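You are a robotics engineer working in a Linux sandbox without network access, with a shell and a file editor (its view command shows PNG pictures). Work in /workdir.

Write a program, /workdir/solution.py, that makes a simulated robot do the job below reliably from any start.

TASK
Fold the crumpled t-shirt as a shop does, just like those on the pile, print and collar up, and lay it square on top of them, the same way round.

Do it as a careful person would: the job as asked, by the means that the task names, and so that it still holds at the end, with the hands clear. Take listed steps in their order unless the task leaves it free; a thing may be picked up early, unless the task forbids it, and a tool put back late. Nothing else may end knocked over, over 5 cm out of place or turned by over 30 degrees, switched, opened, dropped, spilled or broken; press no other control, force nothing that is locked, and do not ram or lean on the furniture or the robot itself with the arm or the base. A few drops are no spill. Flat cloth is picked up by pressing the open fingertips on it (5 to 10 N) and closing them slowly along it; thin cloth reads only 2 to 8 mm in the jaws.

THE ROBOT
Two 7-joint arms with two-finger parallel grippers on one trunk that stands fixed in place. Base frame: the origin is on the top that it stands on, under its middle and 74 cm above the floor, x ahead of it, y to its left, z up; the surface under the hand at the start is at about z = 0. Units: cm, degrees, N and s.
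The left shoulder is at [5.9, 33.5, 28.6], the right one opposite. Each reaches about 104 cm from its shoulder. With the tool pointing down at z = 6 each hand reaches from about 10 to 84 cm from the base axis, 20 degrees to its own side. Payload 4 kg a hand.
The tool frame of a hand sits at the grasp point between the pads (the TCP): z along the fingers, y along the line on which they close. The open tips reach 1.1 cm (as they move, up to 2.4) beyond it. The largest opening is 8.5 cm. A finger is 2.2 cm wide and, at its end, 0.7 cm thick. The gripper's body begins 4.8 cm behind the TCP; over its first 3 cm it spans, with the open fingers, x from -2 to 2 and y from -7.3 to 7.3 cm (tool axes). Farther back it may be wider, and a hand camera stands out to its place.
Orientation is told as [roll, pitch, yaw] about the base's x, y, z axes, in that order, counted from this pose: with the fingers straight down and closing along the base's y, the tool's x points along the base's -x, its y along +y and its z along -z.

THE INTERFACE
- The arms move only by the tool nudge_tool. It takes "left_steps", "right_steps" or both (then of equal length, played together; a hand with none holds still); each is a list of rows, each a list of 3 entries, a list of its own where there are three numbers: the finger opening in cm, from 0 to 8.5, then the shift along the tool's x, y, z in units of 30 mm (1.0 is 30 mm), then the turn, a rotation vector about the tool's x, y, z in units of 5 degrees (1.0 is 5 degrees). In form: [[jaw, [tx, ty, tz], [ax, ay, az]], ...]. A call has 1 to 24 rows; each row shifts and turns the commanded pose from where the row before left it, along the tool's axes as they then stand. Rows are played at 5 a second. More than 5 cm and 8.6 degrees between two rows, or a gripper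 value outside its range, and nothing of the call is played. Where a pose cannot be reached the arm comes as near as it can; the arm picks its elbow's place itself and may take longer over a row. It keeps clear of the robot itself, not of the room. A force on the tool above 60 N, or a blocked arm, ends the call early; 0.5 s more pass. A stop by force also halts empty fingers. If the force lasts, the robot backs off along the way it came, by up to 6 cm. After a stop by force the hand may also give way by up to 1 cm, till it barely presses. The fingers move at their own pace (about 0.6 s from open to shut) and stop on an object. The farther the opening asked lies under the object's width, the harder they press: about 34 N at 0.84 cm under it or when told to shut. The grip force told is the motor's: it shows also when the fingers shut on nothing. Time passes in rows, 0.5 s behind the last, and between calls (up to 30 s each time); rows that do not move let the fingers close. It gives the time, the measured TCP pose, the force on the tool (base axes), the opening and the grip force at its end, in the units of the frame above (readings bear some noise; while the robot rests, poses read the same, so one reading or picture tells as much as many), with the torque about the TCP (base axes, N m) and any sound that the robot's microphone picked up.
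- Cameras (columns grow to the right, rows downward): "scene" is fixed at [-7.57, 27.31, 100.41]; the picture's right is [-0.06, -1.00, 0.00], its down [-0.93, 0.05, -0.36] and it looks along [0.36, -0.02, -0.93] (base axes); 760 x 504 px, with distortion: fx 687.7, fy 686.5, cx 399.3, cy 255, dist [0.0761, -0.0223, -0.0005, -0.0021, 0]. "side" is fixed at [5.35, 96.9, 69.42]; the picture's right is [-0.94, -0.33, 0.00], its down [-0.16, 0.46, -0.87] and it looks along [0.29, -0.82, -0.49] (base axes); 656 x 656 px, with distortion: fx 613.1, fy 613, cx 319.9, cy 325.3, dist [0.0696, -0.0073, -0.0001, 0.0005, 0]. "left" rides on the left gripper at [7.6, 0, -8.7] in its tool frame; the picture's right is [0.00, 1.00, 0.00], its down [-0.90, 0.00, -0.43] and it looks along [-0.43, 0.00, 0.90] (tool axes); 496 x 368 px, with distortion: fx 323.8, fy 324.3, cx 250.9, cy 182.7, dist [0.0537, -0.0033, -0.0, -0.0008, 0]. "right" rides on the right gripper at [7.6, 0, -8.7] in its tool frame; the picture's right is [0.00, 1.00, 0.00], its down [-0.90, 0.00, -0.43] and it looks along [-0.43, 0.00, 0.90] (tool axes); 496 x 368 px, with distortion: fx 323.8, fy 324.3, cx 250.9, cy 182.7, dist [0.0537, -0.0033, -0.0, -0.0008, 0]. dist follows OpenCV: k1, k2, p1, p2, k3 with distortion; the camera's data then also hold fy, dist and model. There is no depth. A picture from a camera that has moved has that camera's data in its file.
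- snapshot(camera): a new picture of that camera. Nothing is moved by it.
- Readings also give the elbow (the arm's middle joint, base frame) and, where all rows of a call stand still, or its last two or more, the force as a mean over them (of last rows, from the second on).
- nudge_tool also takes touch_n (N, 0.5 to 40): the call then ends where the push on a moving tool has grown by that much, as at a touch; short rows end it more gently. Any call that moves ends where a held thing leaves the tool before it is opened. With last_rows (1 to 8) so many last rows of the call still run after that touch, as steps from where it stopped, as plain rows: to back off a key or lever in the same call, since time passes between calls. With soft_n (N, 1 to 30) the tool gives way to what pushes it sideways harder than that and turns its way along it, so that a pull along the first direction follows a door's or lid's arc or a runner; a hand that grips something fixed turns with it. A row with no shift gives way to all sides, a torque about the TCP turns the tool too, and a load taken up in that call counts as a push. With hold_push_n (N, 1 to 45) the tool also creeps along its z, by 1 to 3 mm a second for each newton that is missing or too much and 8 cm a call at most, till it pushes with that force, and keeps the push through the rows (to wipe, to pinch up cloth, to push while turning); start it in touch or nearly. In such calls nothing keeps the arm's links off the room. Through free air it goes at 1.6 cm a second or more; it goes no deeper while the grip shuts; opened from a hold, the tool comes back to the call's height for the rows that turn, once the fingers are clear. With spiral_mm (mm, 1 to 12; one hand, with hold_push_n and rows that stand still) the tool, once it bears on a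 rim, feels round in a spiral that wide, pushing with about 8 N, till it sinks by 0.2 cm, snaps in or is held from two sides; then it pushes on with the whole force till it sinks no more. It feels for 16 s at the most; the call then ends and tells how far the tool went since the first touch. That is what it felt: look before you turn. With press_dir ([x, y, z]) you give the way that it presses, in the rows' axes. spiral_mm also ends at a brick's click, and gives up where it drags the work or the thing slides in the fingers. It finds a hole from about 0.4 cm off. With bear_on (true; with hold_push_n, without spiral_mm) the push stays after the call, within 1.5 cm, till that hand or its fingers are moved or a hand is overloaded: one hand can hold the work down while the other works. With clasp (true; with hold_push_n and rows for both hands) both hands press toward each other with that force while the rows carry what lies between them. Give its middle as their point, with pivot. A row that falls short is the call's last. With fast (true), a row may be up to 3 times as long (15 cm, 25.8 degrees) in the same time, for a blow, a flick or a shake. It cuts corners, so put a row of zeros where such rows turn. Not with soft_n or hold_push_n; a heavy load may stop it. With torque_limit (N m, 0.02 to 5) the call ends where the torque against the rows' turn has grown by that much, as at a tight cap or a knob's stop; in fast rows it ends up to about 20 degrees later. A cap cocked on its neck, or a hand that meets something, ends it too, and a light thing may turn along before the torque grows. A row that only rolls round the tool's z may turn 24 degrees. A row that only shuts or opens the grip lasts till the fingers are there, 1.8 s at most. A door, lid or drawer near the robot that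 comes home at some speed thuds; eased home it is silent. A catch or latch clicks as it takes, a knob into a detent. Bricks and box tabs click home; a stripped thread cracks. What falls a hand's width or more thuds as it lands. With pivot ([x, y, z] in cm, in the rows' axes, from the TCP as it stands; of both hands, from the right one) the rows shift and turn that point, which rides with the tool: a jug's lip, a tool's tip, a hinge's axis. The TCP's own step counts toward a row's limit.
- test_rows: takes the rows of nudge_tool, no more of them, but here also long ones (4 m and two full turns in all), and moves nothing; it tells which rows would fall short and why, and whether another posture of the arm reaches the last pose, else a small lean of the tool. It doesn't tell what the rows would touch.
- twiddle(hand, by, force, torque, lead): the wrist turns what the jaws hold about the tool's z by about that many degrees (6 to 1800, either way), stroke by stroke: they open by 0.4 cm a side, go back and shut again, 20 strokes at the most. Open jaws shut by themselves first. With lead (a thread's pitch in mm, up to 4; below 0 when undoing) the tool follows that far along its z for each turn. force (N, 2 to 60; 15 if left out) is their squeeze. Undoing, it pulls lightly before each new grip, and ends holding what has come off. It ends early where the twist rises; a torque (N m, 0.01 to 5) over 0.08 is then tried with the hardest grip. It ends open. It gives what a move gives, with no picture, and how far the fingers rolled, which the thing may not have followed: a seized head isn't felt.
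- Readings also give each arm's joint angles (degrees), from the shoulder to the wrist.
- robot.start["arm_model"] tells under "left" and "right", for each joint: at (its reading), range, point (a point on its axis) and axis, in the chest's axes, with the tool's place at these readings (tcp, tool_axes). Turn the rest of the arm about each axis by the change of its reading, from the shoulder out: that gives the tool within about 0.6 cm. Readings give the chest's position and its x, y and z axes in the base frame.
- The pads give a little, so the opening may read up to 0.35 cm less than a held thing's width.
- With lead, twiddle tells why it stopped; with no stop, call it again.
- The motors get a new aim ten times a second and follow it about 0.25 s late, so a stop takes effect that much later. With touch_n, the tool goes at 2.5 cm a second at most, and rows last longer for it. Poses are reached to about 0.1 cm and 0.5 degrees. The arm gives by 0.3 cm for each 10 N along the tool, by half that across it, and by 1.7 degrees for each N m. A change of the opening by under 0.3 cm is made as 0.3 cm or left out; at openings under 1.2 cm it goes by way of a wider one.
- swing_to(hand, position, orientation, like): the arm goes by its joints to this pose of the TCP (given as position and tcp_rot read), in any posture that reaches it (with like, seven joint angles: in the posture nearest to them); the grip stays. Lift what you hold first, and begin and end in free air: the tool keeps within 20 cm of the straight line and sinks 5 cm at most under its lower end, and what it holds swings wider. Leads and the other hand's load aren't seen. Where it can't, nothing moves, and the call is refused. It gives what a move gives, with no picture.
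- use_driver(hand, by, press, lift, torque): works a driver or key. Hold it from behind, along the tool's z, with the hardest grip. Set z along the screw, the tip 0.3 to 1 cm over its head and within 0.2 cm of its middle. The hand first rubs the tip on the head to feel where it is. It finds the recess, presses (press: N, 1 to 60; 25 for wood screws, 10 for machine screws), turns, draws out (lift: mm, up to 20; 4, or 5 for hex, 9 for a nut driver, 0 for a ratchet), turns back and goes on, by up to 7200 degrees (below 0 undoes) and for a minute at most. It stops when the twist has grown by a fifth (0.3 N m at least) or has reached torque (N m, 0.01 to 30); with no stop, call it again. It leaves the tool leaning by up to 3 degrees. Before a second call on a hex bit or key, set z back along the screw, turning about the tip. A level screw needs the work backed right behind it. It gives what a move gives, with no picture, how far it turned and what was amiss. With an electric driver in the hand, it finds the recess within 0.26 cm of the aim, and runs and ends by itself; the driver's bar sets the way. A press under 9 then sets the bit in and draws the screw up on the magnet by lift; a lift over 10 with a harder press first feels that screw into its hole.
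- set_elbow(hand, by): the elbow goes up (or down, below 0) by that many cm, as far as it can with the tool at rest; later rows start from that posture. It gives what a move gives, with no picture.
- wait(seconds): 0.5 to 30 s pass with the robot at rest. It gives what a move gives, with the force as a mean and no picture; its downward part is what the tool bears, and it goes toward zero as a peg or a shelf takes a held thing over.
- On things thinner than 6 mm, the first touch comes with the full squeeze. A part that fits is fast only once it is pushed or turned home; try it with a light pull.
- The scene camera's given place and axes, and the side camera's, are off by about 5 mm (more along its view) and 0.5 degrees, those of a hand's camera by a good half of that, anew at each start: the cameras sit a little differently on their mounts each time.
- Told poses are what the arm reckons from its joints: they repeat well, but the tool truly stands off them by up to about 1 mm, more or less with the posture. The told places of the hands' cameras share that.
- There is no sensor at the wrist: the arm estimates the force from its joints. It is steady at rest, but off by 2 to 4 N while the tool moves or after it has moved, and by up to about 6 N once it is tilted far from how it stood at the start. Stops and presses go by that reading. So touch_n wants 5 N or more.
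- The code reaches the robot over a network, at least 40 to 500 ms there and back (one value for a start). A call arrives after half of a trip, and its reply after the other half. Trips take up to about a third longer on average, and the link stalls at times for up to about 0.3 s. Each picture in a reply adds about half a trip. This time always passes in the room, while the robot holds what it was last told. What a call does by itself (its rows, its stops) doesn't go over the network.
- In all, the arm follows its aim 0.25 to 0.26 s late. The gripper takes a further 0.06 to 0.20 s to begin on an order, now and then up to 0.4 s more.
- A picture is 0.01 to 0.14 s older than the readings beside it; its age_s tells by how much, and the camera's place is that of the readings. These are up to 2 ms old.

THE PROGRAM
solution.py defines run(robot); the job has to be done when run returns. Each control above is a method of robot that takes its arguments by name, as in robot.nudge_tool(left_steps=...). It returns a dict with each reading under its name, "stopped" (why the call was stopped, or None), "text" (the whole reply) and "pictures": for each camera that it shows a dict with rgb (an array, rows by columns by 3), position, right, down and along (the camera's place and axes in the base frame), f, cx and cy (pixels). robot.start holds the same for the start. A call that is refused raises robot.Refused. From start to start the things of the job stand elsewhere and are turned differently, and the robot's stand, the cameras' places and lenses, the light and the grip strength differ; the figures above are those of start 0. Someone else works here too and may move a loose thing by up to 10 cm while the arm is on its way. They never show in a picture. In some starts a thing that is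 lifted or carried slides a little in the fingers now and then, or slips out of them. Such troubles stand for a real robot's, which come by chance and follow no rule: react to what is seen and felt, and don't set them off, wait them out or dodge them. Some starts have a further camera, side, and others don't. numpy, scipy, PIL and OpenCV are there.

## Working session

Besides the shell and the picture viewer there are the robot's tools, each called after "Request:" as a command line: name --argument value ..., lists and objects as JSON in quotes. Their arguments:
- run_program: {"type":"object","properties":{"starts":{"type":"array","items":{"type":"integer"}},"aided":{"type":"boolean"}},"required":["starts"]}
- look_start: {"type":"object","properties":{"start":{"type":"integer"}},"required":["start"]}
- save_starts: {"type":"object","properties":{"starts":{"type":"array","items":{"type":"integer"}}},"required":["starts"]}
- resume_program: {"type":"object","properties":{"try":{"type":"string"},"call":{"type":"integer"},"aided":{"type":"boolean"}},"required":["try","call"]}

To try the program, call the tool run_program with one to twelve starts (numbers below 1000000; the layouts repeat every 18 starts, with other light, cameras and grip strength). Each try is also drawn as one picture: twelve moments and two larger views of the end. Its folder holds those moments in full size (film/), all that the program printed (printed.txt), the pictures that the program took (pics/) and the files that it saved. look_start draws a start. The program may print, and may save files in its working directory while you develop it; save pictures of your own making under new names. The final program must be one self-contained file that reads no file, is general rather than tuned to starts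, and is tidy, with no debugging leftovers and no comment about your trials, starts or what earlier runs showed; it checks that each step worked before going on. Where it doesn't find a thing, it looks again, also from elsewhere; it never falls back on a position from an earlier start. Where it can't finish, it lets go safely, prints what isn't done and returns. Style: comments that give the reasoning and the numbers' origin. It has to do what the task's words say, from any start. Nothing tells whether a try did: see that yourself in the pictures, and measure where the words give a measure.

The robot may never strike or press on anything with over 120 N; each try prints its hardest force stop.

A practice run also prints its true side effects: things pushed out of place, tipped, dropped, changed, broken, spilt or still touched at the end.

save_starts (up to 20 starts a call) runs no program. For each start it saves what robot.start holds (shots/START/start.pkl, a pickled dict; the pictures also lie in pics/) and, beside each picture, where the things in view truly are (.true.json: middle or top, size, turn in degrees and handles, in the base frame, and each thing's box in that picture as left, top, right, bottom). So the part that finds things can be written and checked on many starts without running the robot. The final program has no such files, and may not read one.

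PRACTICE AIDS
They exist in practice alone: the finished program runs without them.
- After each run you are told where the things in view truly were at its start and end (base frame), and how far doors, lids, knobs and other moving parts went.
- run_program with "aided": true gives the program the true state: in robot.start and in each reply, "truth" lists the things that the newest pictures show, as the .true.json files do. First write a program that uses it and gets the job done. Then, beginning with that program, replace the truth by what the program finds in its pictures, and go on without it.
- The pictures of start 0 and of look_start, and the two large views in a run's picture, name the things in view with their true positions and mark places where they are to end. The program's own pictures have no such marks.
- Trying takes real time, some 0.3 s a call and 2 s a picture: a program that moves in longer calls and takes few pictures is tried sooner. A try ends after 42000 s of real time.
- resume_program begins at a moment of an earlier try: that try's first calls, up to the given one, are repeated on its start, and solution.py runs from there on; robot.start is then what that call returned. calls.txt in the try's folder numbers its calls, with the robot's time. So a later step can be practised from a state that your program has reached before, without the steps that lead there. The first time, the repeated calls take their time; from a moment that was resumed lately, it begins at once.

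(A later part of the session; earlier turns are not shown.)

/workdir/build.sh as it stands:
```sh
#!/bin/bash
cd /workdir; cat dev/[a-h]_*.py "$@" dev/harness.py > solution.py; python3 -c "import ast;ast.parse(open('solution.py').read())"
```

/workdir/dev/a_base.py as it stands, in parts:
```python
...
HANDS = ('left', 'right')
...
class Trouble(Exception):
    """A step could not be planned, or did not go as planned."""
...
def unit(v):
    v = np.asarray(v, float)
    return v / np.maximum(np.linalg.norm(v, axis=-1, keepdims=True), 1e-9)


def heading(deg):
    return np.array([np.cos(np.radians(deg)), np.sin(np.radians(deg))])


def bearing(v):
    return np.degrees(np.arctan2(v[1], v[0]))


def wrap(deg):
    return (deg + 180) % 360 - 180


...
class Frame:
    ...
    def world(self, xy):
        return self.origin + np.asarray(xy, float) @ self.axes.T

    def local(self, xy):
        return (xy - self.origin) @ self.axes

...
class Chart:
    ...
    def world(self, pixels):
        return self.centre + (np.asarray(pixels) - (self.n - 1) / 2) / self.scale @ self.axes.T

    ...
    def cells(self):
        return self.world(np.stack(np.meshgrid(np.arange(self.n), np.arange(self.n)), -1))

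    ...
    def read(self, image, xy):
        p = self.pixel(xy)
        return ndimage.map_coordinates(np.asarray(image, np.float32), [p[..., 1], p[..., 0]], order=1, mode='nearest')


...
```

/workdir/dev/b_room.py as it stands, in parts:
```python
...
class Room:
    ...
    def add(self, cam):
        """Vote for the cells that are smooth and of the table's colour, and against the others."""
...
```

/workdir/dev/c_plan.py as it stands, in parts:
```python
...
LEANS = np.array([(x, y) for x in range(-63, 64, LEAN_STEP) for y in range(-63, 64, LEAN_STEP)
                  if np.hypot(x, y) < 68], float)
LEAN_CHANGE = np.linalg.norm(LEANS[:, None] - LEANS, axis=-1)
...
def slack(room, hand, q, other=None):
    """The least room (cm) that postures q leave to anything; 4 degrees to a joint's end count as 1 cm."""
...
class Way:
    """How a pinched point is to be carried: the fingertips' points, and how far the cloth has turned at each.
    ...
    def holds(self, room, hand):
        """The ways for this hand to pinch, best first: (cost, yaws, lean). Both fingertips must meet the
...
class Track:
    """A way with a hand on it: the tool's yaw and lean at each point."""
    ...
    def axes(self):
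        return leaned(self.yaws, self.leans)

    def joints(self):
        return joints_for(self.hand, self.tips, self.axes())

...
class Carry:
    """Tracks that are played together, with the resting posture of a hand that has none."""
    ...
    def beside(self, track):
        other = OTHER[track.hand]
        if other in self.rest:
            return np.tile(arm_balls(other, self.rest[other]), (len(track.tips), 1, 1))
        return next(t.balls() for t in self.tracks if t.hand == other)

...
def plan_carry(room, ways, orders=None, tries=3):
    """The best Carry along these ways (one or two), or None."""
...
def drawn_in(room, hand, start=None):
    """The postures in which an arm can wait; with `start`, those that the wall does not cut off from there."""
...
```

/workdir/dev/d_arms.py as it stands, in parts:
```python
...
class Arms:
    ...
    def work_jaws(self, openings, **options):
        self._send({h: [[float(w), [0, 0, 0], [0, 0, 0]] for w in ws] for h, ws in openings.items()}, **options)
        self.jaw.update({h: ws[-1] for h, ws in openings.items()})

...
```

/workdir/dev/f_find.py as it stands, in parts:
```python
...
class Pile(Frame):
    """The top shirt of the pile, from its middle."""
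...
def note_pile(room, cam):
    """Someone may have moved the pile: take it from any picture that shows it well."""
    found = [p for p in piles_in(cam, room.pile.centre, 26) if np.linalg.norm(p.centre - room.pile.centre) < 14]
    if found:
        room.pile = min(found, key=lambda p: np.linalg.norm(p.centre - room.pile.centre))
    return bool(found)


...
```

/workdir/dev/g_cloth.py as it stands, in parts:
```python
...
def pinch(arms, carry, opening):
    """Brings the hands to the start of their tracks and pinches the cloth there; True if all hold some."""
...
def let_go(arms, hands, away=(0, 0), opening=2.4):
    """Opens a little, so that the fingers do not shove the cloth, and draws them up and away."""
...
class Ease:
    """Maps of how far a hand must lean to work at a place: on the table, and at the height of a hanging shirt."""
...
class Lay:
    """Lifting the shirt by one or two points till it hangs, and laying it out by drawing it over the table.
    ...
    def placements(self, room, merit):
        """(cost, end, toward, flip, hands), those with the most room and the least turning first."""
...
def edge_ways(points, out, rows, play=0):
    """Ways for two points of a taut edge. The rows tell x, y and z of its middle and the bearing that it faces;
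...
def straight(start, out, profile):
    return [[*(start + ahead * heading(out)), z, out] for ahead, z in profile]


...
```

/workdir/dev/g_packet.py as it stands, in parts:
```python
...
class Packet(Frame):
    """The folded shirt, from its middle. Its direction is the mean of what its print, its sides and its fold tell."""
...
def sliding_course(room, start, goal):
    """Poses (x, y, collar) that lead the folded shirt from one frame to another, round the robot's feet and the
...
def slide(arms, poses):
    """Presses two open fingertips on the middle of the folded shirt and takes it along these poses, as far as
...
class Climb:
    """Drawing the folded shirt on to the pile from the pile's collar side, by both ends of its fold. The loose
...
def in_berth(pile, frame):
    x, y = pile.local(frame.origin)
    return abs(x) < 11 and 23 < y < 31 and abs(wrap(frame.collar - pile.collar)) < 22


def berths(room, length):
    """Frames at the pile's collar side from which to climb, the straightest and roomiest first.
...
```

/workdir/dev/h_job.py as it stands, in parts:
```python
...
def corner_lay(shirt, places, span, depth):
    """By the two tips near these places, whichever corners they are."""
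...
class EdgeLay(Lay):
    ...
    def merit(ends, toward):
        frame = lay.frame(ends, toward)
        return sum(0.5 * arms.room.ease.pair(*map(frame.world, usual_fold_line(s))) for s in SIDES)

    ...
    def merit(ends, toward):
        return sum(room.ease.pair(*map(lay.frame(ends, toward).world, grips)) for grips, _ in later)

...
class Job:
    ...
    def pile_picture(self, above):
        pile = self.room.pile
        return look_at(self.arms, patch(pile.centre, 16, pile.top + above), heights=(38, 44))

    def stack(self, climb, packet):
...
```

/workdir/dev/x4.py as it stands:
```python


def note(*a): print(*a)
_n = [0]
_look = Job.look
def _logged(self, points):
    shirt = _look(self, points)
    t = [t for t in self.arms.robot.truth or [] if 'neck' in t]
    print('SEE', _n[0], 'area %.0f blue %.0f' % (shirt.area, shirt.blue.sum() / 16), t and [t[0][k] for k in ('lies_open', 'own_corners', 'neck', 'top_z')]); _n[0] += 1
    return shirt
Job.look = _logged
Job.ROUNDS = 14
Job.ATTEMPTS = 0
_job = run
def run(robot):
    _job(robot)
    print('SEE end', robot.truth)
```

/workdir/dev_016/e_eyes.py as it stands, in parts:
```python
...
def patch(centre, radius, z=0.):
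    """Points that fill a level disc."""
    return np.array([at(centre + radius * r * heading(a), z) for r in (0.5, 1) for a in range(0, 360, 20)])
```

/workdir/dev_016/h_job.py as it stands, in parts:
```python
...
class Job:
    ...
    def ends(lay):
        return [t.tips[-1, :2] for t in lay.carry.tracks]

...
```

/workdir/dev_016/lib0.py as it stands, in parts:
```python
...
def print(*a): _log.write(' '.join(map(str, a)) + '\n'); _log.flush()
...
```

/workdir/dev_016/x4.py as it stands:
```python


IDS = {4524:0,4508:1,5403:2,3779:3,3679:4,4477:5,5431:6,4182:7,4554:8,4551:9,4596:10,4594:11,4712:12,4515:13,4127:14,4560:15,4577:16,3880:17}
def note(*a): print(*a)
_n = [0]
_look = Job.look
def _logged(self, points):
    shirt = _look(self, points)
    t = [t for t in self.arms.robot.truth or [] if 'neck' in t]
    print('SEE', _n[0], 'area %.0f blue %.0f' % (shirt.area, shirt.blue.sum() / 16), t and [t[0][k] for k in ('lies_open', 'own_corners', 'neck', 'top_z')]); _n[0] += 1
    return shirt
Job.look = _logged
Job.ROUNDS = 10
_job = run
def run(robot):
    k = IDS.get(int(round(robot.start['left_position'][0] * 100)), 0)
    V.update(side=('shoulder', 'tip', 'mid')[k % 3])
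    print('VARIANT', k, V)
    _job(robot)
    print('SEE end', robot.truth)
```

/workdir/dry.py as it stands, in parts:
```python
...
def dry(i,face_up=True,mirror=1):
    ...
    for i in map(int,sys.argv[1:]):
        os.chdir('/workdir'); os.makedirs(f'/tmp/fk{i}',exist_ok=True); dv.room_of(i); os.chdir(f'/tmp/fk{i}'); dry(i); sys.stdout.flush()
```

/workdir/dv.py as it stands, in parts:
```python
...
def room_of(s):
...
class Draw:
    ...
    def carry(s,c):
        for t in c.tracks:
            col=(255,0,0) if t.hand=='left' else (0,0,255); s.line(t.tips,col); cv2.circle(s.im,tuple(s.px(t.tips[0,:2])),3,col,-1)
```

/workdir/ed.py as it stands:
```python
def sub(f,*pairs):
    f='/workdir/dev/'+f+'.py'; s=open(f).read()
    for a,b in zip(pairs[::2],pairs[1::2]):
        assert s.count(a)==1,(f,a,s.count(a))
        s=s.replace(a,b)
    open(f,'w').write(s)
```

View /workdir/view/a.png

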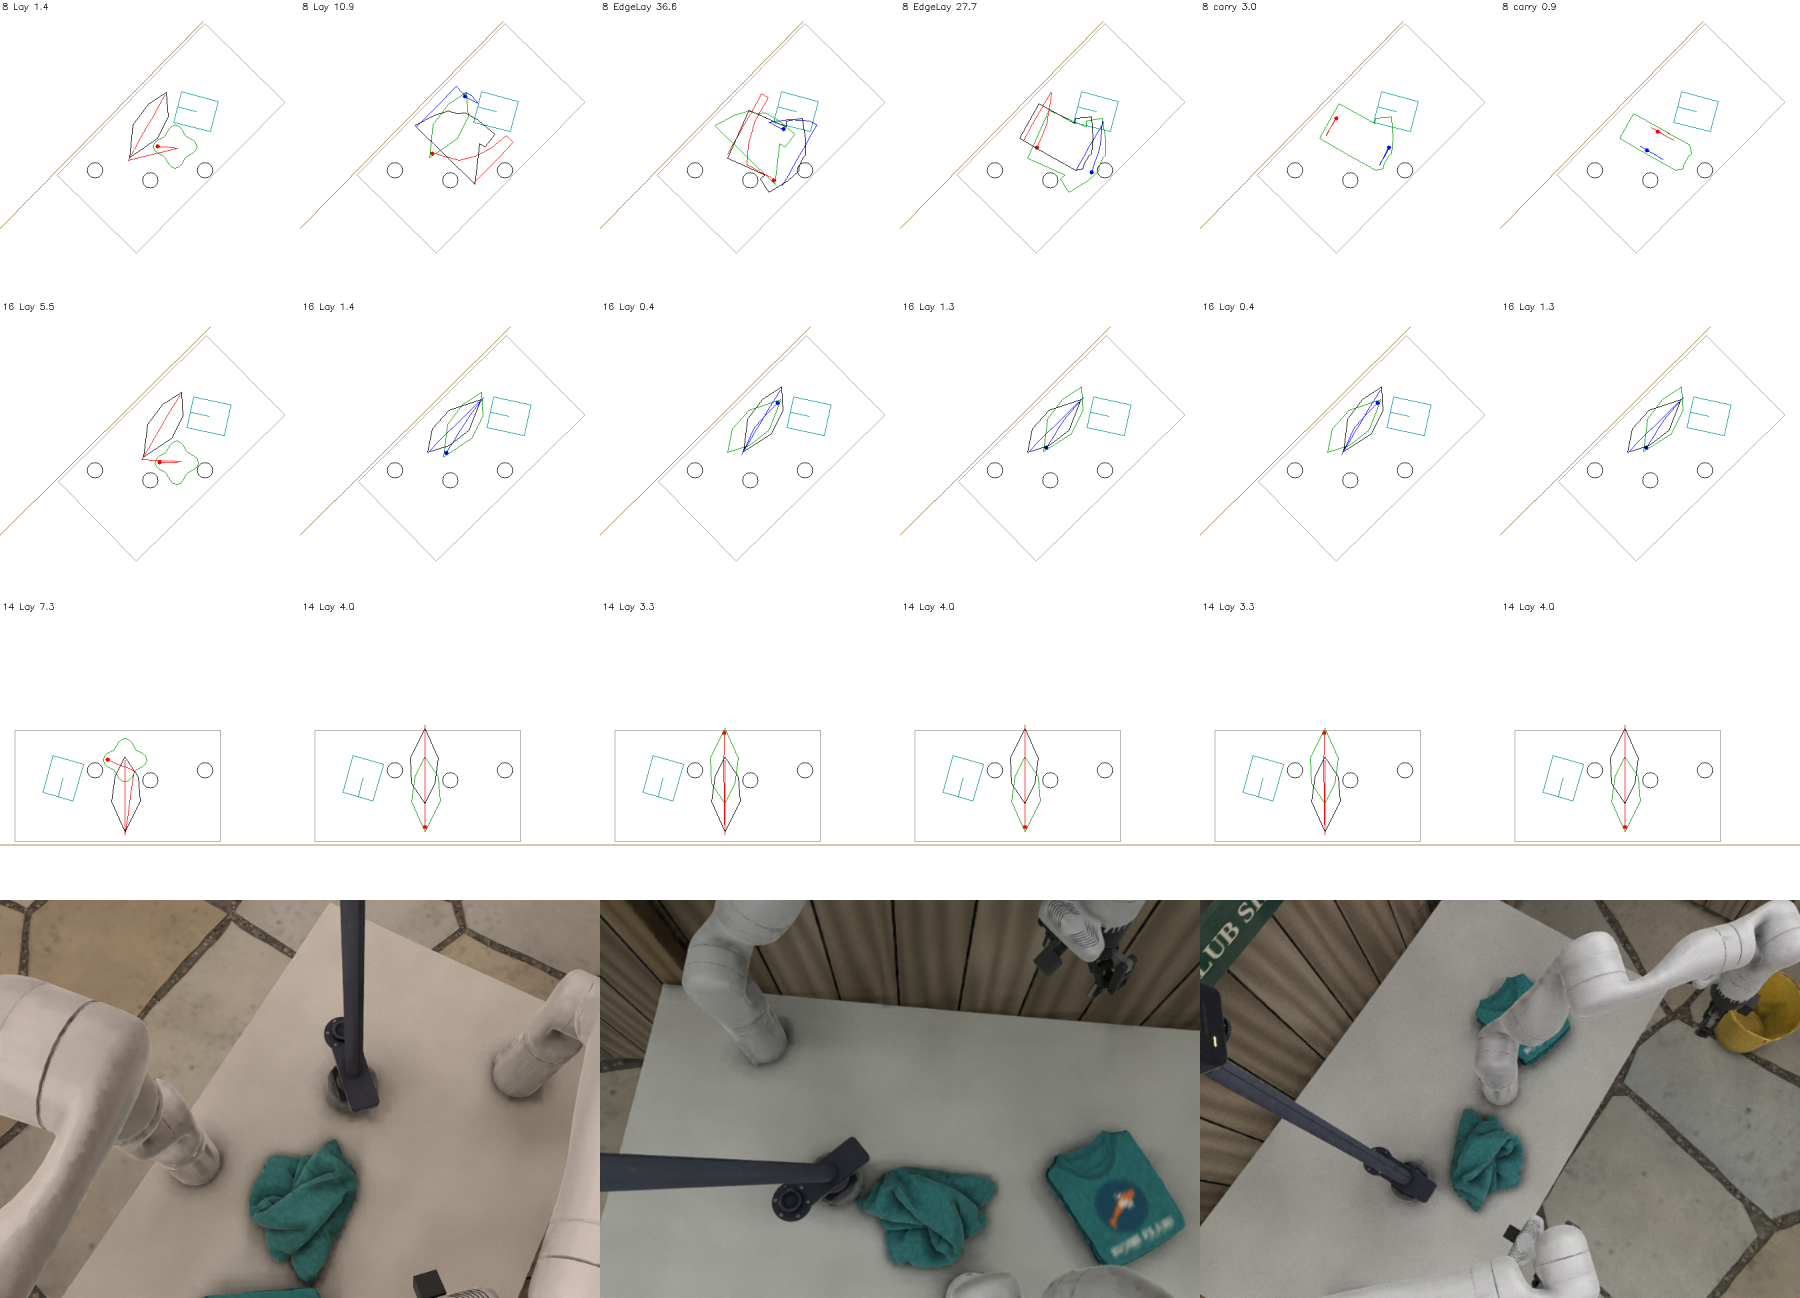

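```bash
cd /workdir && cat > t_q.py <<'EOF'
from dv import *
import sys
def note(*a): pass
class A:
    def find_ways(s,g): return []
s=int(sys.argv[1]); room,t=room_of(s); room.waiting={h:drawn_in(room,h) for h in HANDS}; room.ease=Ease(room); arms=A(); arms.room=room
pts=np.array(eval(sys.argv[2]),float); u=unit(pts[1]-pts[0])
for span in (48,42):
    shape=np.array([(-span / 2, 1), (span / 2, 1), (17, -8), (15, -31), (-15, -31), (-17, -8)])
    lay=Lay(pts,[bearing(u),bearing(-u)],bearing(u)+90,span,shape,splay=60,spare=4)
    tried=[]
    for cost,end,toward,flip,hands in lay.placements(room,None):
        if any((flip, hands) == o[2:] and np.linalg.norm(end - o[0]) + abs(wrap(toward - o[1])) / 3 < 8 for o in tried): continue
        tried.append((end,toward,flip,hands))
        if len(tried)>14: break
        ways=lay.ways(end,toward,flip); curtain = np.linspace(ways[0].tips, ways[-1].tips, 9)[:, 3:, :2].reshape(-1, 1, 2)
        cur=(np.linalg.norm(curtain - [(0, 0), (6, 33), (6, -33)], axis=-1) < (5, 7, 7)).any()
        H=[w.holds(room,h) for w,h in zip(ways,hands)]; sl=None
        if all(H):
            c=Carry(room,[Track(h,w,*x[0][1:]) for h,w,x in zip(hands,ways,H)]); sl=[slack(room,t.hand,t.joints(),c.beside(t)).round().astype(int).clip(-9,1).tolist() for t in c.tracks],round(c.slack,1)
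        print(span,'%.1f'%cost,end,round(toward),flip,hands[0],'curtain',cur,[len(h) for h in H],str(sl).replace(', ',' '))
EOF
OMP_NUM_THREADS=1 python3 t_q.py 16 "[(18,12),(49,-16)]"
```

```text
48 2.5 [ 9. -3.] 134 True left curtain True [16, 27] ([[1 1 1 1 1 1 1 1 1 1 1 1 1 1 1] [1 1 1 1 1 1 1 1 1 0 -4 -6 -1 1 1]] np.float64(-6.1))
48 2.6 [-24.  24.] 134 True left curtain True [13, 8] ([[1 1 1 1 1 1 1 1 1 1 0 -3 -2 1 1] [1 1 1 1 1 1 1 1 1 1 1 1 1 1 1]] np.float64(-3.1))
48 3.9 [-24.  21.] 150 True left curtain True [13, 15] ([[1 1 1 1 1 1 1 1 1 0 -6 -4 1 1 1] [1 1 1 1 1 1 1 1 1 1 1 1 1 1 1]] np.float64(-5.5))
48 4.0 [-6.  6.] 314 False left curtain True [15, 27] ([[1 1 1 1 1 1 1 1 1 1 1 0 -3 -2 1] [1 1 1 1 1 1 1 1 1 1 1 1 1 1 1]] -20)
48 4.5 [ 9. -3.] 134 False right curtain True [0, 39] NoneTraceback (most recent call last):
  File "/workdir/t_q.py", line 20, in <module>
    c=Carry(room,[Track(h,w,*x[0][1:]) for h,w,x in zip(hands,ways,H)]); sl=[slack(room,t.hand,t.joints(),c.beside(t)).round().astype(int).clip(-9,1).tolist() for t in c.tracks],round(c.slack,1)
                                                                                                                                                                                  ~~~~~^^^^^^^^^^^
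TypeError: type numpy.ndarray doesn't define __round__ method
```

```bash
cd /workdir && sed -i 's/round(c.slack,1)/float(np.round(c.slack,1))/; s/len(tried)>14/len(tried)>22/' t_q.py && OMP_NUM_THREADS=1 python3 t_q.py 16 "[(18,12),(49,-16)]" | cut -c1-150
```

```text
48 2.5 [ 9. -3.] 134 True left curtain True [16, 27] ([[1 1 1 1 1 1 1 1 1 1 1 1 1 1 1] [1 1 1 1 1 1 1 1 1 0 -4 -6 -1 1 1]] -6.1)
48 2.6 [-24.  24.] 134 True left curtain True [13, 8] ([[1 1 1 1 1 1 1 1 1 1 0 -3 -2 1 1] [1 1 1 1 1 1 1 1 1 1 1 1 1 1 1]] -3.1)
48 3.9 [-24.  21.] 150 True left curtain True [13, 15] ([[1 1 1 1 1 1 1 1 1 0 -6 -4 1 1 1] [1 1 1 1 1 1 1 1 1 1 1 1 1 1 1]] -5.5)
48 4.0 [-6.  6.] 314 False left curtain True [15, 27] ([[1 1 1 1 1 1 1 1 1 1 1 0 -3 -2 1] [1 1 1 1 1 1 1 1 1 1 1 1 1 1 1]] -20.0)
48 4.5 [ 9. -3.] 134 False right curtain True [0, 39] None
48 4.6 [-24.  24.] 134 False right curtain True [38, 15] ([[-4 1 1 1 1 0 1 1 1 1 1 1 1 1 1] [-4 1 1 1 1 1 1 1 1 1 1 -3 -3 1 1]] -5.4)
48 4.6 [ 6. -6.] 150 True left curtain True [16, 33] ([[1 1 1 1 1 1 1 1 1 1 1 1 1 1 1] [1 1 1 1 1 1 1 1 1 1 -1 -4 -5 0 1]] -5.0)
48 6.0 [-6.  6.] 314 True right curtain True [30, 30] ([[-4 1 1 1 -1 0 1 1 1 1 1 1 1 1 1] [-4 1 1 1 1 1 1 1 1 1 1 0 -3 -1 1]] -20.0)
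48 6.1 [-24.  21.] 150 False right curtain True [38, 15] ([[-4 1 1 1 1 1 1 1 1 1 1 1 1 1 1] [-4 1 1 1 1 1 1 1 1 0 -5 -5 1 1 1]] -5.4)
48 6.9 [ 6. -6.] 150 False right curtain True [0, 30] None
48 7.2 [27.  6.] 60 True left curtain True [4, 0] None
48 7.5 [12. -6.] 120 True left curtain True [16, 33] ([[1 1 1 1 1 1 1 1 1 1 1 1 1 1 1] [1 1 1 1 1 1 1 1 1 1 -2 -1 1 1 0]] -1.7)
48 7.9 [27.  6.] 60 False right curtain True [38, 65] ([[-4 1 1 1 1 1 1 1 1 0 -4 -2 1 1 1] [-4 1 1 1 1 1 1 1 1 1 1 1 1 1 1]] -20.0)
48 9.1 [-12.   3.] 300 False left curtain True [15, 23] ([[1 1 1 1 1 0 1 1 0 1 -1 0 1 1 0] [1 1 1 1 1 1 1 1 1 1 1 1 1 1 1]] -0.8)
48 9.3 [12. -6.] 120 False right curtain True [0, 48] None
48 9.6 [30.  0.] 44 False right curtain True [38, 65] ([[-4 1 1 1 1 1 1 1 1 -3 -2 0 1 1 1] [-4 1 1 1 1 1 1 1 1 1 1 1 1 1 1]] -5.4)
48 9.6 [ 9. -3.] 150 False left curtain True [13, 42] ([[1 1 1 1 1 1 1 1 1 1 -2 -2 -3 -1 -1] [1 1 1 1 1 1 1 1 1 1 -2 -1 -2 0 1]] -3.5)
48 9.7 [ 6. -3.] 104 True left curtain True [16, 42] ([[1 1 1 1 1 1 1 1 1 1 1 1 1 1 1] [1 1 1 1 1 1 1 1 1 1 1 1 1 1 1]] -20.0)
48 9.8 [15. -3.] 134 False left curtain True [13, 42] ([[1 1 1 1 1 1 1 1 1 1 -1 -3 -2 1 1] [1 1 1 1 1 1 1 1 1 1 1 0 0 1 1]] -3.2)
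48 9.9 [-21.  27.] 120 True left curtain True [14, 0] None
48 9.9 [ 27. -21.] 314 False left curtain True [10, 0] None
48 10.0 [-3.  6.] 330 False left curtain True [16, 27] ([[1 1 1 1 1 1 1 1 1 1 1 1 0 -2 -1] [1 1 1 1 1 1 1 1 1 1 1 1 1 1 1]] -20.0)
42 3.0 [ 6. -3.] 134 True left curtain True [16, 15] ([[1 1 1 1 1 1 1 1 1 1 1 1 1 1 1] [1 1 1 1 1 1 1 1 1 -2 -7 -3 1 1 0]] -7.3)
42 3.6 [ 6. -6.] 150 True left curtain True [16, 15] ([[1 1 1 1 1 1 1 1 1 1 1 1 0 1 1] [1 1 1 1 1 1 1 1 1 1 0 -4 -3 0 1]] -3.6)
42 4.2 [-21.  24.] 134 True left curtain True [14, 8] ([[1 1 1 1 1 1 1 1 1 1 1 -2 -2 1 1] [1 1 1 1 1 1 1 1 1 1 1 1 1 1 1]] -2.1)
42 4.8 [-6.  3.] 314 False left curtain True [16, 27] ([[1 1 1 1 1 1 1 1 1 1 1 0 1 1 1] [1 1 1 1 1 1 1 1 1 1 1 1 1 1 1]] -20.0)
42 5.0 [ 6. -3.] 134 False right curtain True [25, 39] ([[-4 1 1 1 1 1 1 1 1 -3 -6 -6 1 1 0] [-4 1 1 1 1 1 1 1 1 1 1 1 1 1 1]] -20.0)
42 5.3 [-24.  21.] 150 True left curtain True [13, 15] ([[1 1 1 1 1 1 1 1 1 0 -4 -2 1 1 1] [1 1 1 1 1 1 1 1 1 1 1 1 1 1 1]] -3.6)
42 5.9 [ 6. -6.] 150 False right curtain True [25, 30] ([[-4 1 1 1 1 1 1 1 1 1 1 -3 -3 0 1] [-4 1 1 1 1 1 1 1 1 1 1 1 1 1 1]] -5.4)
42 6.0 [15.  0.] 134 False left curtain False [13, 42] ([[1 1 1 1 1 1 1 1 1 1 0 1 1 1 1] [1 1 1 1 1 1 1 1 1 1 0 1 1 1 1]] 0.0)
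42 6.2 [-21.  24.] 134 False right curtain True [38, 21] ([[-4 1 1 1 1 1 1 1 1 1 1 1 1 1 1] [-4 1 1 1 1 1 1 1 1 1 0 -1 -2 1 1]] -5.4)
42 6.3 [ 30. -18.] 314 False left curtain True [10, 27] ([[1 1 1 1 1 1 1 1 1 1 1 1 1 1 1] [1 1 1 1 1 1 1 0 1 1 1 1 1 0 1]] -5.7)
42 6.8 [-6.  3.] 314 True right curtain True [30, 30] ([[-4 1 1 1 -2 0 1 1 1 1 1 1 1 1 1] [-4 1 1 1 1 1 1 1 1 1 1 1 0 1 1]] -5.4)
42 6.9 [27.  6.] 60 True left curtain True [4, 0] None
42 7.6 [-24.  21.] 150 False right curtain True [38, 15] ([[-4 1 1 1 1 1 1 1 1 1 1 1 1 1 1] [-4 1 1 1 1 1 1 1 1 1 -3 -3 1 1 1]] -5.4)
42 7.6 [ 9. -3.] 150 False left curtain True [13, 42] ([[1 1 1 1 1 1 1 1 1 1 0 0 -1 0 0] [1 1 1 1 1 1 1 1 1 1 0 0 -1 0 1]] -0.7)
42 7.7 [27.  6.] 60 False right curtain True [38, 65] ([[-4 1 1 1 1 1 1 1 1 1 -1 0 1 1 1] [-4 1 1 1 1 1 1 1 1 1 1 1 1 1 1]] -5.4)
42 8.3 [ 30. -18.] 314 True right curtain True [25, 65] ([[-4 1 1 1 1 1 1 0 1 1 1 1 1 0 1] [-4 1 1 1 1 1 1 1 1 1 1 1 1 1 1]] -5.4)
42 8.6 [30.  0.] 44 False right curtain True [38, 65] ([[-4 1 1 1 1 1 1 1 1 -1 0 1 1 1 1] [-4 1 1 1 1 1 1 1 1 1 0 1 1 1 1]] -5.4)
42 9.4 [18.  0.] 120 False left curtain True [14, 42] ([[1 1 1 1 1 1 1 -1 0 -1 -3 1 1 1 1] [1 1 1 1 1 1 1 -1 0 -1 -1 1 1 1 1]] -2.6)
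42 9.5 [ 33. -18.] 330 False left curtain True [14, 27] ([[1 1 1 1 1 1 1 1 1 1 1 1 1 1 1] [1 1 1 1 1 1 1 1 1 1 0 -1 1 1 1]] -1.0)
42 10.0 [36.  6.] 44 False right curtain True [38, 65] ([[-4 1 1 1 1 1 1 1 0 1 1 1 1 1 1] [-4 1 1 1 1 1 1 1 1 1 1 1 1 1 1]] -5.4)
42 10.3 [ 3. -6.] 104 True left curtain True [16, 42] ([[1 1 1 1 1 1 1 1 1 1 1 1 1 1 1] [1 1 1 1 1 1 1 1 1 1 1 1 1 1 1]] -20.0)
42 10.4 [-27.   0.] 224 True left curtain True [12, 27] ([[1 1 1 1 1 1 1 1 1 1 1 1 1 1 1] [1 1 1 1 1 1 1 1 1 1 1 -2 -1 1 1]] -1.7)
```

```bash
cd /workdir && python3 - <<'EOF'
from ed import sub
sub('g_cloth',
"""            cost = 7 * (np.maximum(3 - blocked, 0) ** 2).mean(1) + 2 * (np.maximum(6 - edge, 0) ** 2).mean(1) ** 0.8 \\
                + 0.2 * (np.maximum(1 - start, 0) ** 2).mean(1) + (merit(ends, toward) if merit else 0)
""","""            cost = 7 * (np.maximum(3 - blocked, 0) ** 2).mean(1) + 2 * (np.maximum(6 - edge, 0) ** 2).mean(1) ** 0.8 \\
                + 0.2 * (np.maximum(1 - start, 0) ** 2).mean(1) + (merit(ends, toward) if merit else 0)
            # None of the robot's feet may stand where the held edge sweeps.
            outside = abs((FEET[:, :2] - (ends - n * self.run / 2)[:, None]) @ axes) - (self.span / 2, self.run / 2)
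            cost[(np.linalg.norm(np.maximum(outside, 0), axis=-1) < FEET[:, 2]).any(1)] = np.inf
""",
"for i in np.argsort(total)[:25]]","for i in np.argsort(total)[:40] if total[i] < 99]",
"""            tried.append((end, toward, flip, hands))
            ways = self.ways(end, toward, flip)
            curtain = np.linspace(ways[0].tips, ways[-1].tips, 9)[:, 3:, :2].reshape(-1, 1, 2)
            if (np.linalg.norm(curtain - [(0, 0), (6, 33), (6, -33)], axis=-1) < (5, 7, 7)).any():
                continue
""","""            ways = self.ways(end, toward, flip)
            curtain = np.linspace(ways[0].tips, ways[-1].tips, 9)[:, 3:, :2].reshape(-1, 1, 2)
            if (np.linalg.norm(curtain - FEET[:, :2], axis=-1) < FEET[:, 2]).any():
                continue
            tried.append((end, toward, flip, hands))
""","len(tried) >= 45","len(tried) >= 60")
sub('a_base',"# Balls that cover the camera mast","FEET = np.array([(6, 33, 5), (6, -33, 5), (0, 0, 5.5), (-6, 0, 4)])  # x, y and radius of what stands on the table\n# Balls that cover the camera mast")
sub('b_room',"for x, y, r in ((6, 33, 5), (6, -33, 5), (0, 0, 5.5)):","for x, y, r in FEET:")
sub('h_job',"corner_lay(shirt, [ends[0], far], 48, 31)","corner_lay(shirt, [ends[0], far], 42, 31)","corner_lay(shirt, widest, 48, 31)","corner_lay(shirt, widest, 42, 31)",
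 "corner_lay(shirt, [apex, end], 42, 43)","corner_lay(shirt, [apex, end], 36, 43)")
EOF
sed -i 's/for i in map(int,sys.argv\[1:\]):\n        os.chdir/XX/' dry.py; python3 - <<'EOF'
s=open('/workdir/dry.py').read()
s=s.replace("dry(i); sys.stdout.flush()","dry(i,face_up=not os.environ.get('DOWN')); sys.stdout.flush()")
open('/workdir/dry.py','w').write(s)
EOF
./build.sh dev/x4.py; (OMP_NUM_THREADS=1 python3 dry.py 8 16 > /tmp/d1.txt 2>&1 &  OMP_NUM_THREADS=1 timeout 500 python3 dry.py 14 > /tmp/d2.txt 2>&1; wait); cat /tmp/d1.txt /tmp/d2.txt | cut -c1-140;  python3 dry.py view 8 16 14
```

```text
LAY tip cost 1.4 [51. -9.] 330 flip False ['left'] strain 0.0 slack 1.0
LAY pair cost 6.8 [15.  3.] 136 flip False ['right', 'left'] strain 2.5 slack 0.8
LAY pair cost 10.0 [15.  3.] 136 flip False ['right', 'left'] strain 4.4 slack 0.4
LAY apex cost 20.6 [ 75. -27.] 46 flip True ['right', 'left'] strain 3.2 slack 0.8
LAY side cost 34.0 [ 6. -3.] 150 flip False ['right', 'left'] strain 13.8 slack 0.1
LAY fold cost 27.7 [15.  0.] 150 flip False ['right', 'left'] strain 10.4 slack 0.3
TUCK ['right', 'left'] strain 3.0 slack 0.8
TUCK ['left', 'right'] strain 0.9 slack 1.0
SLIDE right 16 [   0.  -10. -119.] 16 [[19.0, -9.0, 241.0], [29.0, 0.0, 195.0], [30.0, 3.0, 147.0], [38.0, 1.0, 99.0]]
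CLIMB ['left', 'right'] strain 2.7 slack 0.9 [[[0.0, 0.0], [-9.0, 9.0]], [[8.0, 0.0], [0.0, -9.0]]]
== 8 65 s
LAY tip cost 5.5 [ 51. -18.] 330 flip False ['left'] strain 0.3 slack 1.0
LAY pair cost 7.3 [15.  0.] 134 flip False ['right', 'left'] strain 4.2 slack 0.5
LAY shoulders cost 12.2 [30.  6.] 60 flip False ['left', 'right'] strain 1.8 slack 1.2
LAY fold cost 14.3 [15.  0.] 134 flip False ['left', 'right'] strain 6.4 slack 0.2
TUCK ['left', 'right'] strain 4.0 slack 0.8
TUCK ['right', 'left'] strain 1.6 slack 1.3
SLIDE left 14 [  0. -10. 164.] 14 [[17.0, -10.0, 224.0], [26.0, -5.0, 174.0], [29.0, -6.0, 126.0], [41.0, -8.0, 82.0]]
CLIMB ['left', 'right'] strain 4.1 slack 0.9 [[[0.0, 0.0], [0.0, 18.0]], [[8.0, 0.0], [0.0, -9.0]]]
== 16 26 s
LAY tip cost 7.9 [12. 18.] 0 flip False ['left'] strain 4.5 slack 0.6
LAY pair cost 43.6 [9. 0.] 210 flip True ['right', 'left'] strain 7.2 slack 0.7
LAY shoulders cost 38.2 [27. -6.] 300 flip False ['left', 'right'] strain 1.2 slack 1.2
LAY fold cost 39.9 [9. 3.] 180 flip False ['right', 'left'] strain 7.3 slack 0.5
TUCK ['right', 'left'] strain 2.1 slack 1.1
TUCK ['left', 'right'] strain 3.3 slack 0.5
TROUBLE two hands cannot reach over the pile
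TROUBLE two hands cannot reach over the pile
TROUBLE two hands cannot reach over the pile
TROUBLE two hands cannot reach over the pile
TROUBLE two hands cannot reach over the pile
TROUBLE two hands cannot reach over the pile
TROUBLE two hands cannot reach over the pile
TROUBLE two hands cannot reach over the pile
Not done: the shirt is folded, but not on the pile (it would not lie well enough).
== 14 90 s
```

View /workdir/view/a.png

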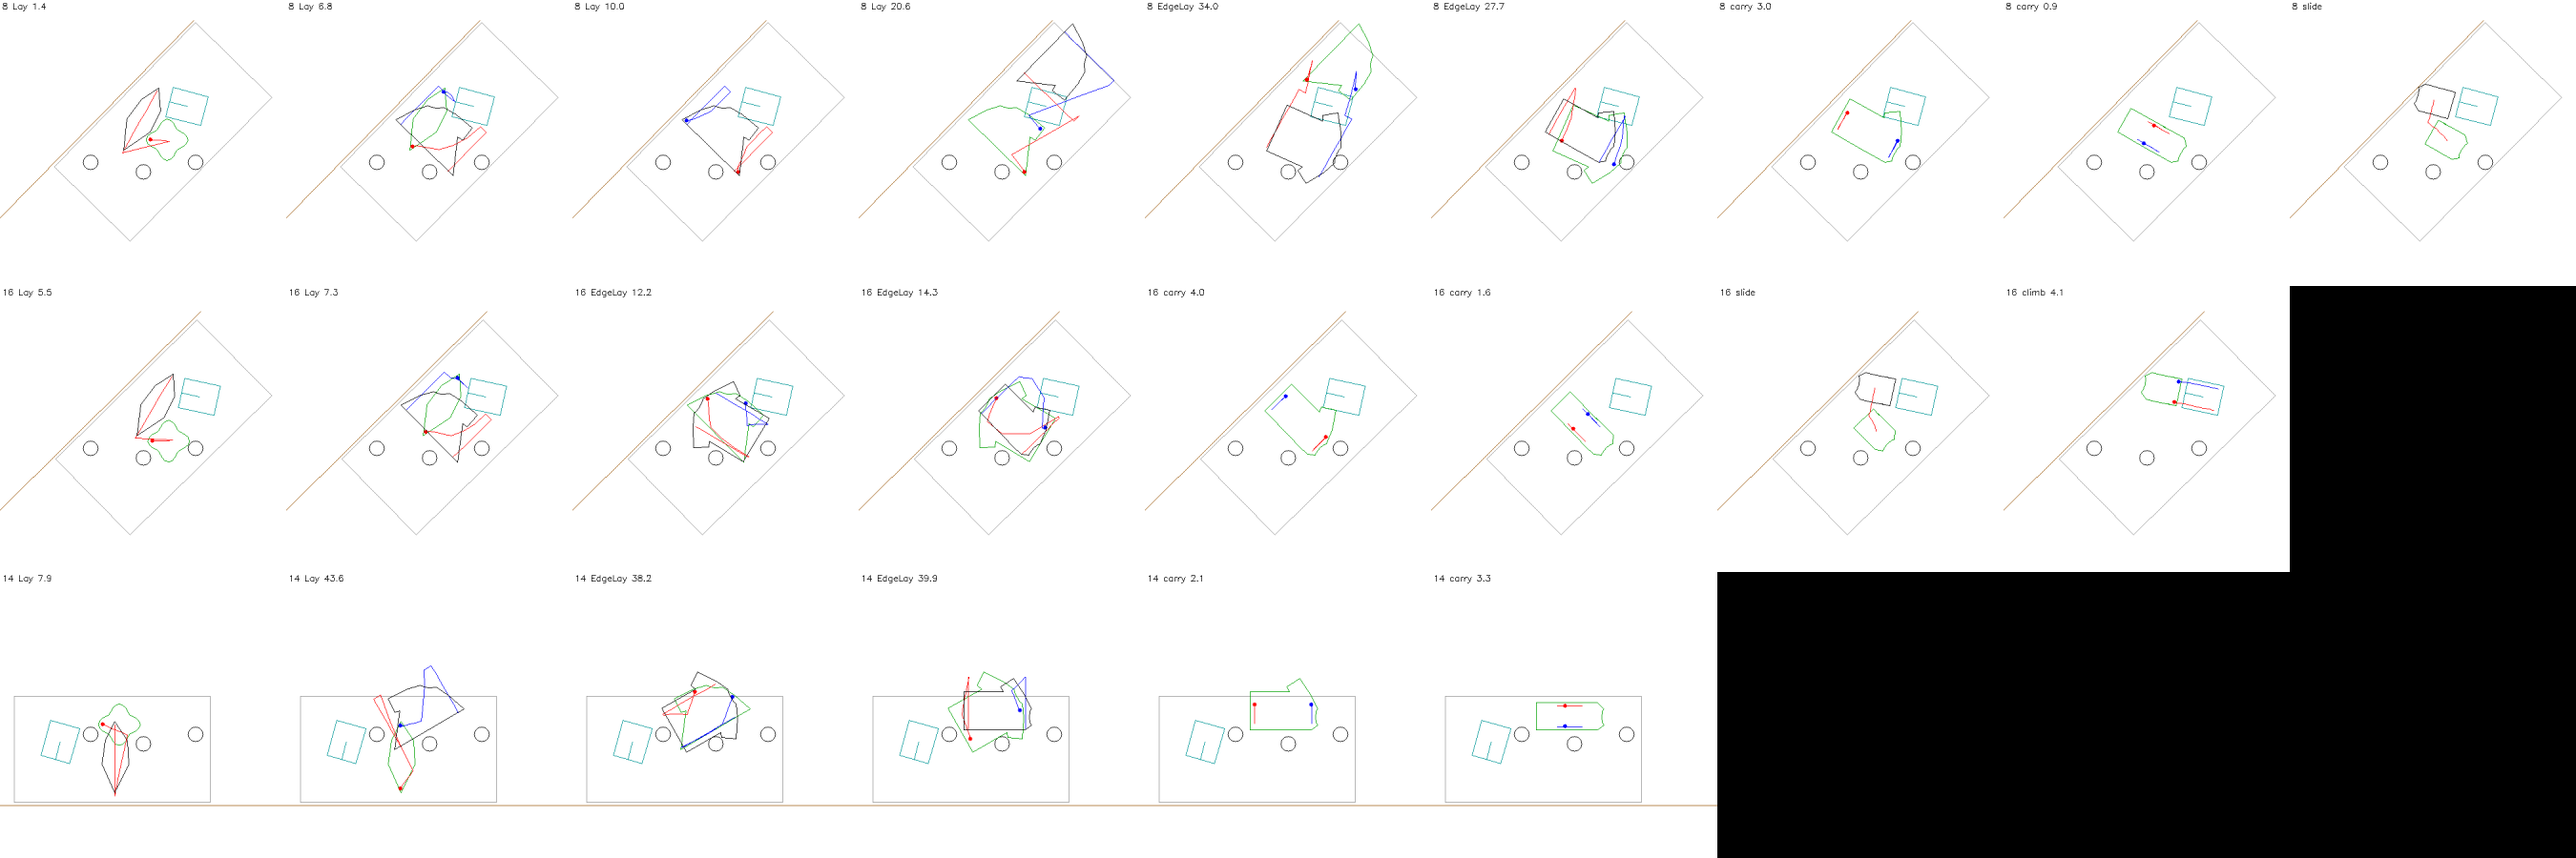

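```bash
cd /workdir && python3 - <<'EOF'
from ed import sub
sub('g_packet',
"""        if (abs(self.size + (0.7, 0) - Pile.size) > 2.3).any():""","""        if (abs(self.size + (0.5, 0) - Pile.size) > 1.9).any():""",
"DOWN = [(3.8, 5), (3.1, 2.8), (3.1, 2)]","DOWN = [(3.2, 5), (2.5, 2.8), (2.5, 2)]",
"""    def __init__(self, frame, length):
        self.frame, self.length = frame, length

    def plan(self, room, tries=4):
        frame, pile = self.frame, room.pile
        out = frame.collar + 180
        final = out + wrap(pile.collar - frame.collar)
        above = [[*pile.world((0, y)), pile.top + z, final] for y, z in self.OVER + [(y - self.length / 2, z) for y, z in self.DOWN]]
        # Where a hand cannot reach the far end of the fold, it takes hold nearer to the middle.
        for xs in ((-6.6, 6.6), (-4.5, 7), (-7, 4.5)):
            points, aside = frame.world([(x, self.INSET - self.length / 2) for x in xs]), np.mean(xs) * pile.axes[:, 0]
            rows = np.vstack([straight(points.mean(0), out, self.LIFT), np.add(above, (*aside, 0, 0))])
            rows[3] += (rows[4] - rows[3]) * (0.3, 0.3, 0, 0.3)
            self.carry = plan_carry(room, edge_ways(points, out, rows, play=15), tries=tries)
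            if self.carry:
                return True
        return False
""","""    opening = 4

    def __init__(self, frame, length):
        self.frame, self.length = frame, length

    def rows(self, pile, x):
        \"\"\"The way of the fold's point at this x, as edge_ways takes it.\"\"\"
        frame, out = self.frame, self.frame.collar + 180
        above = [[*pile.world((x, y)), pile.top + z, out + wrap(pile.collar - frame.collar)]
                 for y, z in self.OVER + [(y - self.length / 2, z) for y, z in self.DOWN]]
        rows = np.array(straight(frame.world((x, self.INSET - self.length / 2)), out, self.LIFT) + above)
        rows[3] += (rows[4] - rows[3]) * (0.3, 0.3, 0, 0.3)
        return rows

    def choices(self, pile):
        # Where a hand cannot reach the far end of the fold, it takes hold nearer to the middle.
        for xs in ((-6.6, 6.6), (-4.5, 7), (-7, 4.5)):
            points = self.frame.world([(x, self.INSET - self.length / 2) for x in xs])
            yield edge_ways(points, self.frame.collar + 180, self.rows(pile, np.mean(xs)), play=15)

    def plan(self, room, tries=4):
        self.carry = next(filter(None, (plan_carry(room, ways, tries=tries) for ways in self.choices(room.pile))), None)
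        return self.carry is not None

    def release(self, arms):
        let_go(arms, self.carry.hands, heading(arms.room.pile.collar + 180))


class OneHandClimb(Climb):
    \"\"\"For a pile that only one hand can reach. The jaws gather the middle of the fold into a pleat, so that little
    is left to droop at either side, and spread it again by opening while they press on the pile.\"\"\"
    INSET, DOWN, opening = 2.2, [(3, 5), (2.4, 2.8), (2.4, 1.4)], 8

    def choices(self, pile):
        rows = self.rows(pile, 0)
        yield [Way(rows[:, :3], rows[:, 3] - rows[0, 3], self.frame.collar + 90, play=0, give=0, ends_level=True)]

    def release(self, arms):
        arms.work_jaws({self.carry.hands[0]: [0, 0, 0, 1.5, 3, 4.5, 6, 7.5, 8.5]}, hold_push_n=5)
        let_go(arms, self.carry.hands, opening=8.5)
""",
"""    over = (abs(pile.local(chart.cells()[cloth])) - pile.size / 2).max()
    off, turn = pile.local(middle) - (0, Packet.DISC_AT), wrap(collar - pile.collar)
    note('ON PILE', off.round(1), 'turn %.1f over %.1f' % (turn, over))  #DBG
    if over > 2.3 or abs(off).max() > 2 or abs(turn) > 8:
        return 'it lies %.1f cm off, %.0f degrees askew and %.1f cm over the edge' % (abs(off).max(), abs(turn), over)
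    return None
""","""    xy = pile.local(chart.cells()[cloth])
    over, off, turn = abs(xy) - pile.size / 2, pile.local(middle) - (0, Packet.DISC_AT), wrap(collar - pile.collar)
    note('ON PILE', off.round(1), 'turn %.1f' % turn, 'over', (-xy.min(0) - pile.size / 2).round(1), (xy.max(0) - pile.size / 2).round(1))  #DBG
    if over.max() > 2.4 or abs(off).max() > 2 or abs(turn) > 8:
        return 'it lies %.1f cm off, %.0f degrees askew and %.1f cm over the edge' % (abs(off).max(), abs(turn), over.max())
    # What shows beyond the pile's own shirts, which stand out by up to 1 cm, must be near the print's side too.
    if (abs(xy[over[:, 0] > 1.3, 0] - off[0]) > pile.size[0] / 2 + 2).any():
        return 'its lower half sticks out'
    return None
""")
sub('c_plan',
"""    `wish` are the leans that suit the cloth best.\"\"\"

    def __init__(self, tips, turns, closing, play=30, wish=0., give=35, tilt=0.):
        self.tips, self.closing, self.play, self.give = np.asarray(tips, float), closing, play, give
        self.turns, self.tilt = np.broadcast_to(np.asarray(turns, float), len(self.tips)), tilt
""","""    `wish` are the leans that suit the cloth best. With `ends_level`, both fingertips come down together.\"\"\"

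    def __init__(self, tips, turns, closing, play=30, wish=0., give=35, ends_level=False):
        self.tips, self.closing, self.play, self.give = np.asarray(tips, float), closing, play, give
        self.turns, self.ends_level = np.broadcast_to(np.asarray(turns, float), len(self.tips)), ends_level
""",
"lean = heading(yaw).T * pitch[:, None] + self.tilt","lean = heading(yaw).T * pitch[:, None]",
"self.hand, self.tips, self.wish, self.yaws = hand, way.tips.copy(), way.wish, yaws","self.hand, self.way, self.tips, self.wish, self.yaws = hand, way, way.tips.copy(), way.wish, yaws",
"""        change = np.where(LEAN_CHANGE""","""        cost[-1] += self.way.ends_level * (LEANS @ heading(self.yaws[-1] + 90) / 3) ** 2
        change = np.where(LEAN_CHANGE""")
sub('h_job',"HALF_AT = -23.4","HALF_AT = -23.2",
"""        if in_berth(room.pile, packet):
            note_pile(room, self.pile_picture(0))
            climb = Climb(packet, length)
            if in_berth(room.pile, packet) and climb.plan(room, tries=8) and arms.find_ways(climb.carry.approach) is not None:
                note('CLIMB', climb.carry.hands, 'strain %.1f slack %.1f' % (climb.carry.strain, climb.carry.slack), [t.leans[[0, -1]].round().tolist() for t in climb.carry.tracks])  #DBG
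                return self.stack(climb, packet)
        berth = next((frame for frame in berths(room, length)[:14] if Climb(frame, length).plan(room)), None)
        if berth is None:
            raise Trouble('two hands cannot reach over the pile')
        return patch(slide(arms, sliding_course(room, packet, berth)), 16, 2)
""","""        if in_berth(room.pile, packet):
            note_pile(room, self.pile_picture(0))
        for kind in self.CLIMBS:
            climb = kind(packet, length)
            if in_berth(room.pile, packet) and climb.plan(room, tries=8) and arms.find_ways(climb.carry.approach) is not None:
                note('CLIMB', climb.carry.hands, 'strain %.1f slack %.1f' % (climb.carry.strain, climb.carry.slack), [t.leans[[0, -1]].round().tolist() for t in climb.carry.tracks])  #DBG
                return self.stack(climb, packet)
            for berth in berths(room, length)[:14]:
                if kind(berth, length).plan(room):
                    return patch(slide(arms, sliding_course(room, packet, berth)), 16, 2)
        raise Trouble('no hand can reach over the pile')
""",
"    LAY_WORTH = 8","    CLIMBS = (Climb, OneHandClimb)\n    LAY_WORTH = 8",
"if not pinch(arms, carry, 4):","if not pinch(arms, carry, climb.opening):",
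"        let_go(arms, carry.hands, heading(pile.collar + 180))\n","        climb.release(arms)\n")
EOF
python3 - <<'EOF'
import sys; sys.path.insert(0,'/workdir')
from dv import *
print({s:[round(v) for v in room_of(s)[1]['centre'][:2]]+[round(v) for v in room_of(s)[0].pile.centre] for s in range(18)})
for s in (0,1,2,18,19,20):
    import os
    if os.path.exists(f'/workdir/shots/{s}/start.pkl'): d=pickle.load(open(f'/workdir/shots/{s}/start.pkl','rb')); print(s,d['left_position'],d['right_position'])
EOF
```

```text
{0: [17, 14, 20, -14], 1: [25, -16, 36, -45], 2: [22, -21, 16, -53], 3: [23, -1, 29, -36], 4: [16, -12, 18, -52], 5: [23, 17, 28, -26], 6: [20, -7, 28, -33], 7: [20, 19, 28, -14], 8: [20, -15, 41, -28], 9: [20, -15, 27, -42], 10: [18, -19, 36, -43], 11: [22, -20, 52, -43], 12: [24, -4, 26, -39], 13: [24, -21, 38, -44], 14: [12, 15, 1, 52], 15: [23, -21, 16, -60], 16: [10, -16, 38, -35], 17: [16, 9, 26, -15]}
0 [45.24, 59.26, 32.78] [37.53, 2.93, 34.32]
1 [45.08, -8.88, 25.9] [43.73, -48.54, 34.31]
2 [54.03, -5.39, 28.59] [36.14, -52.71, 33.1]
```

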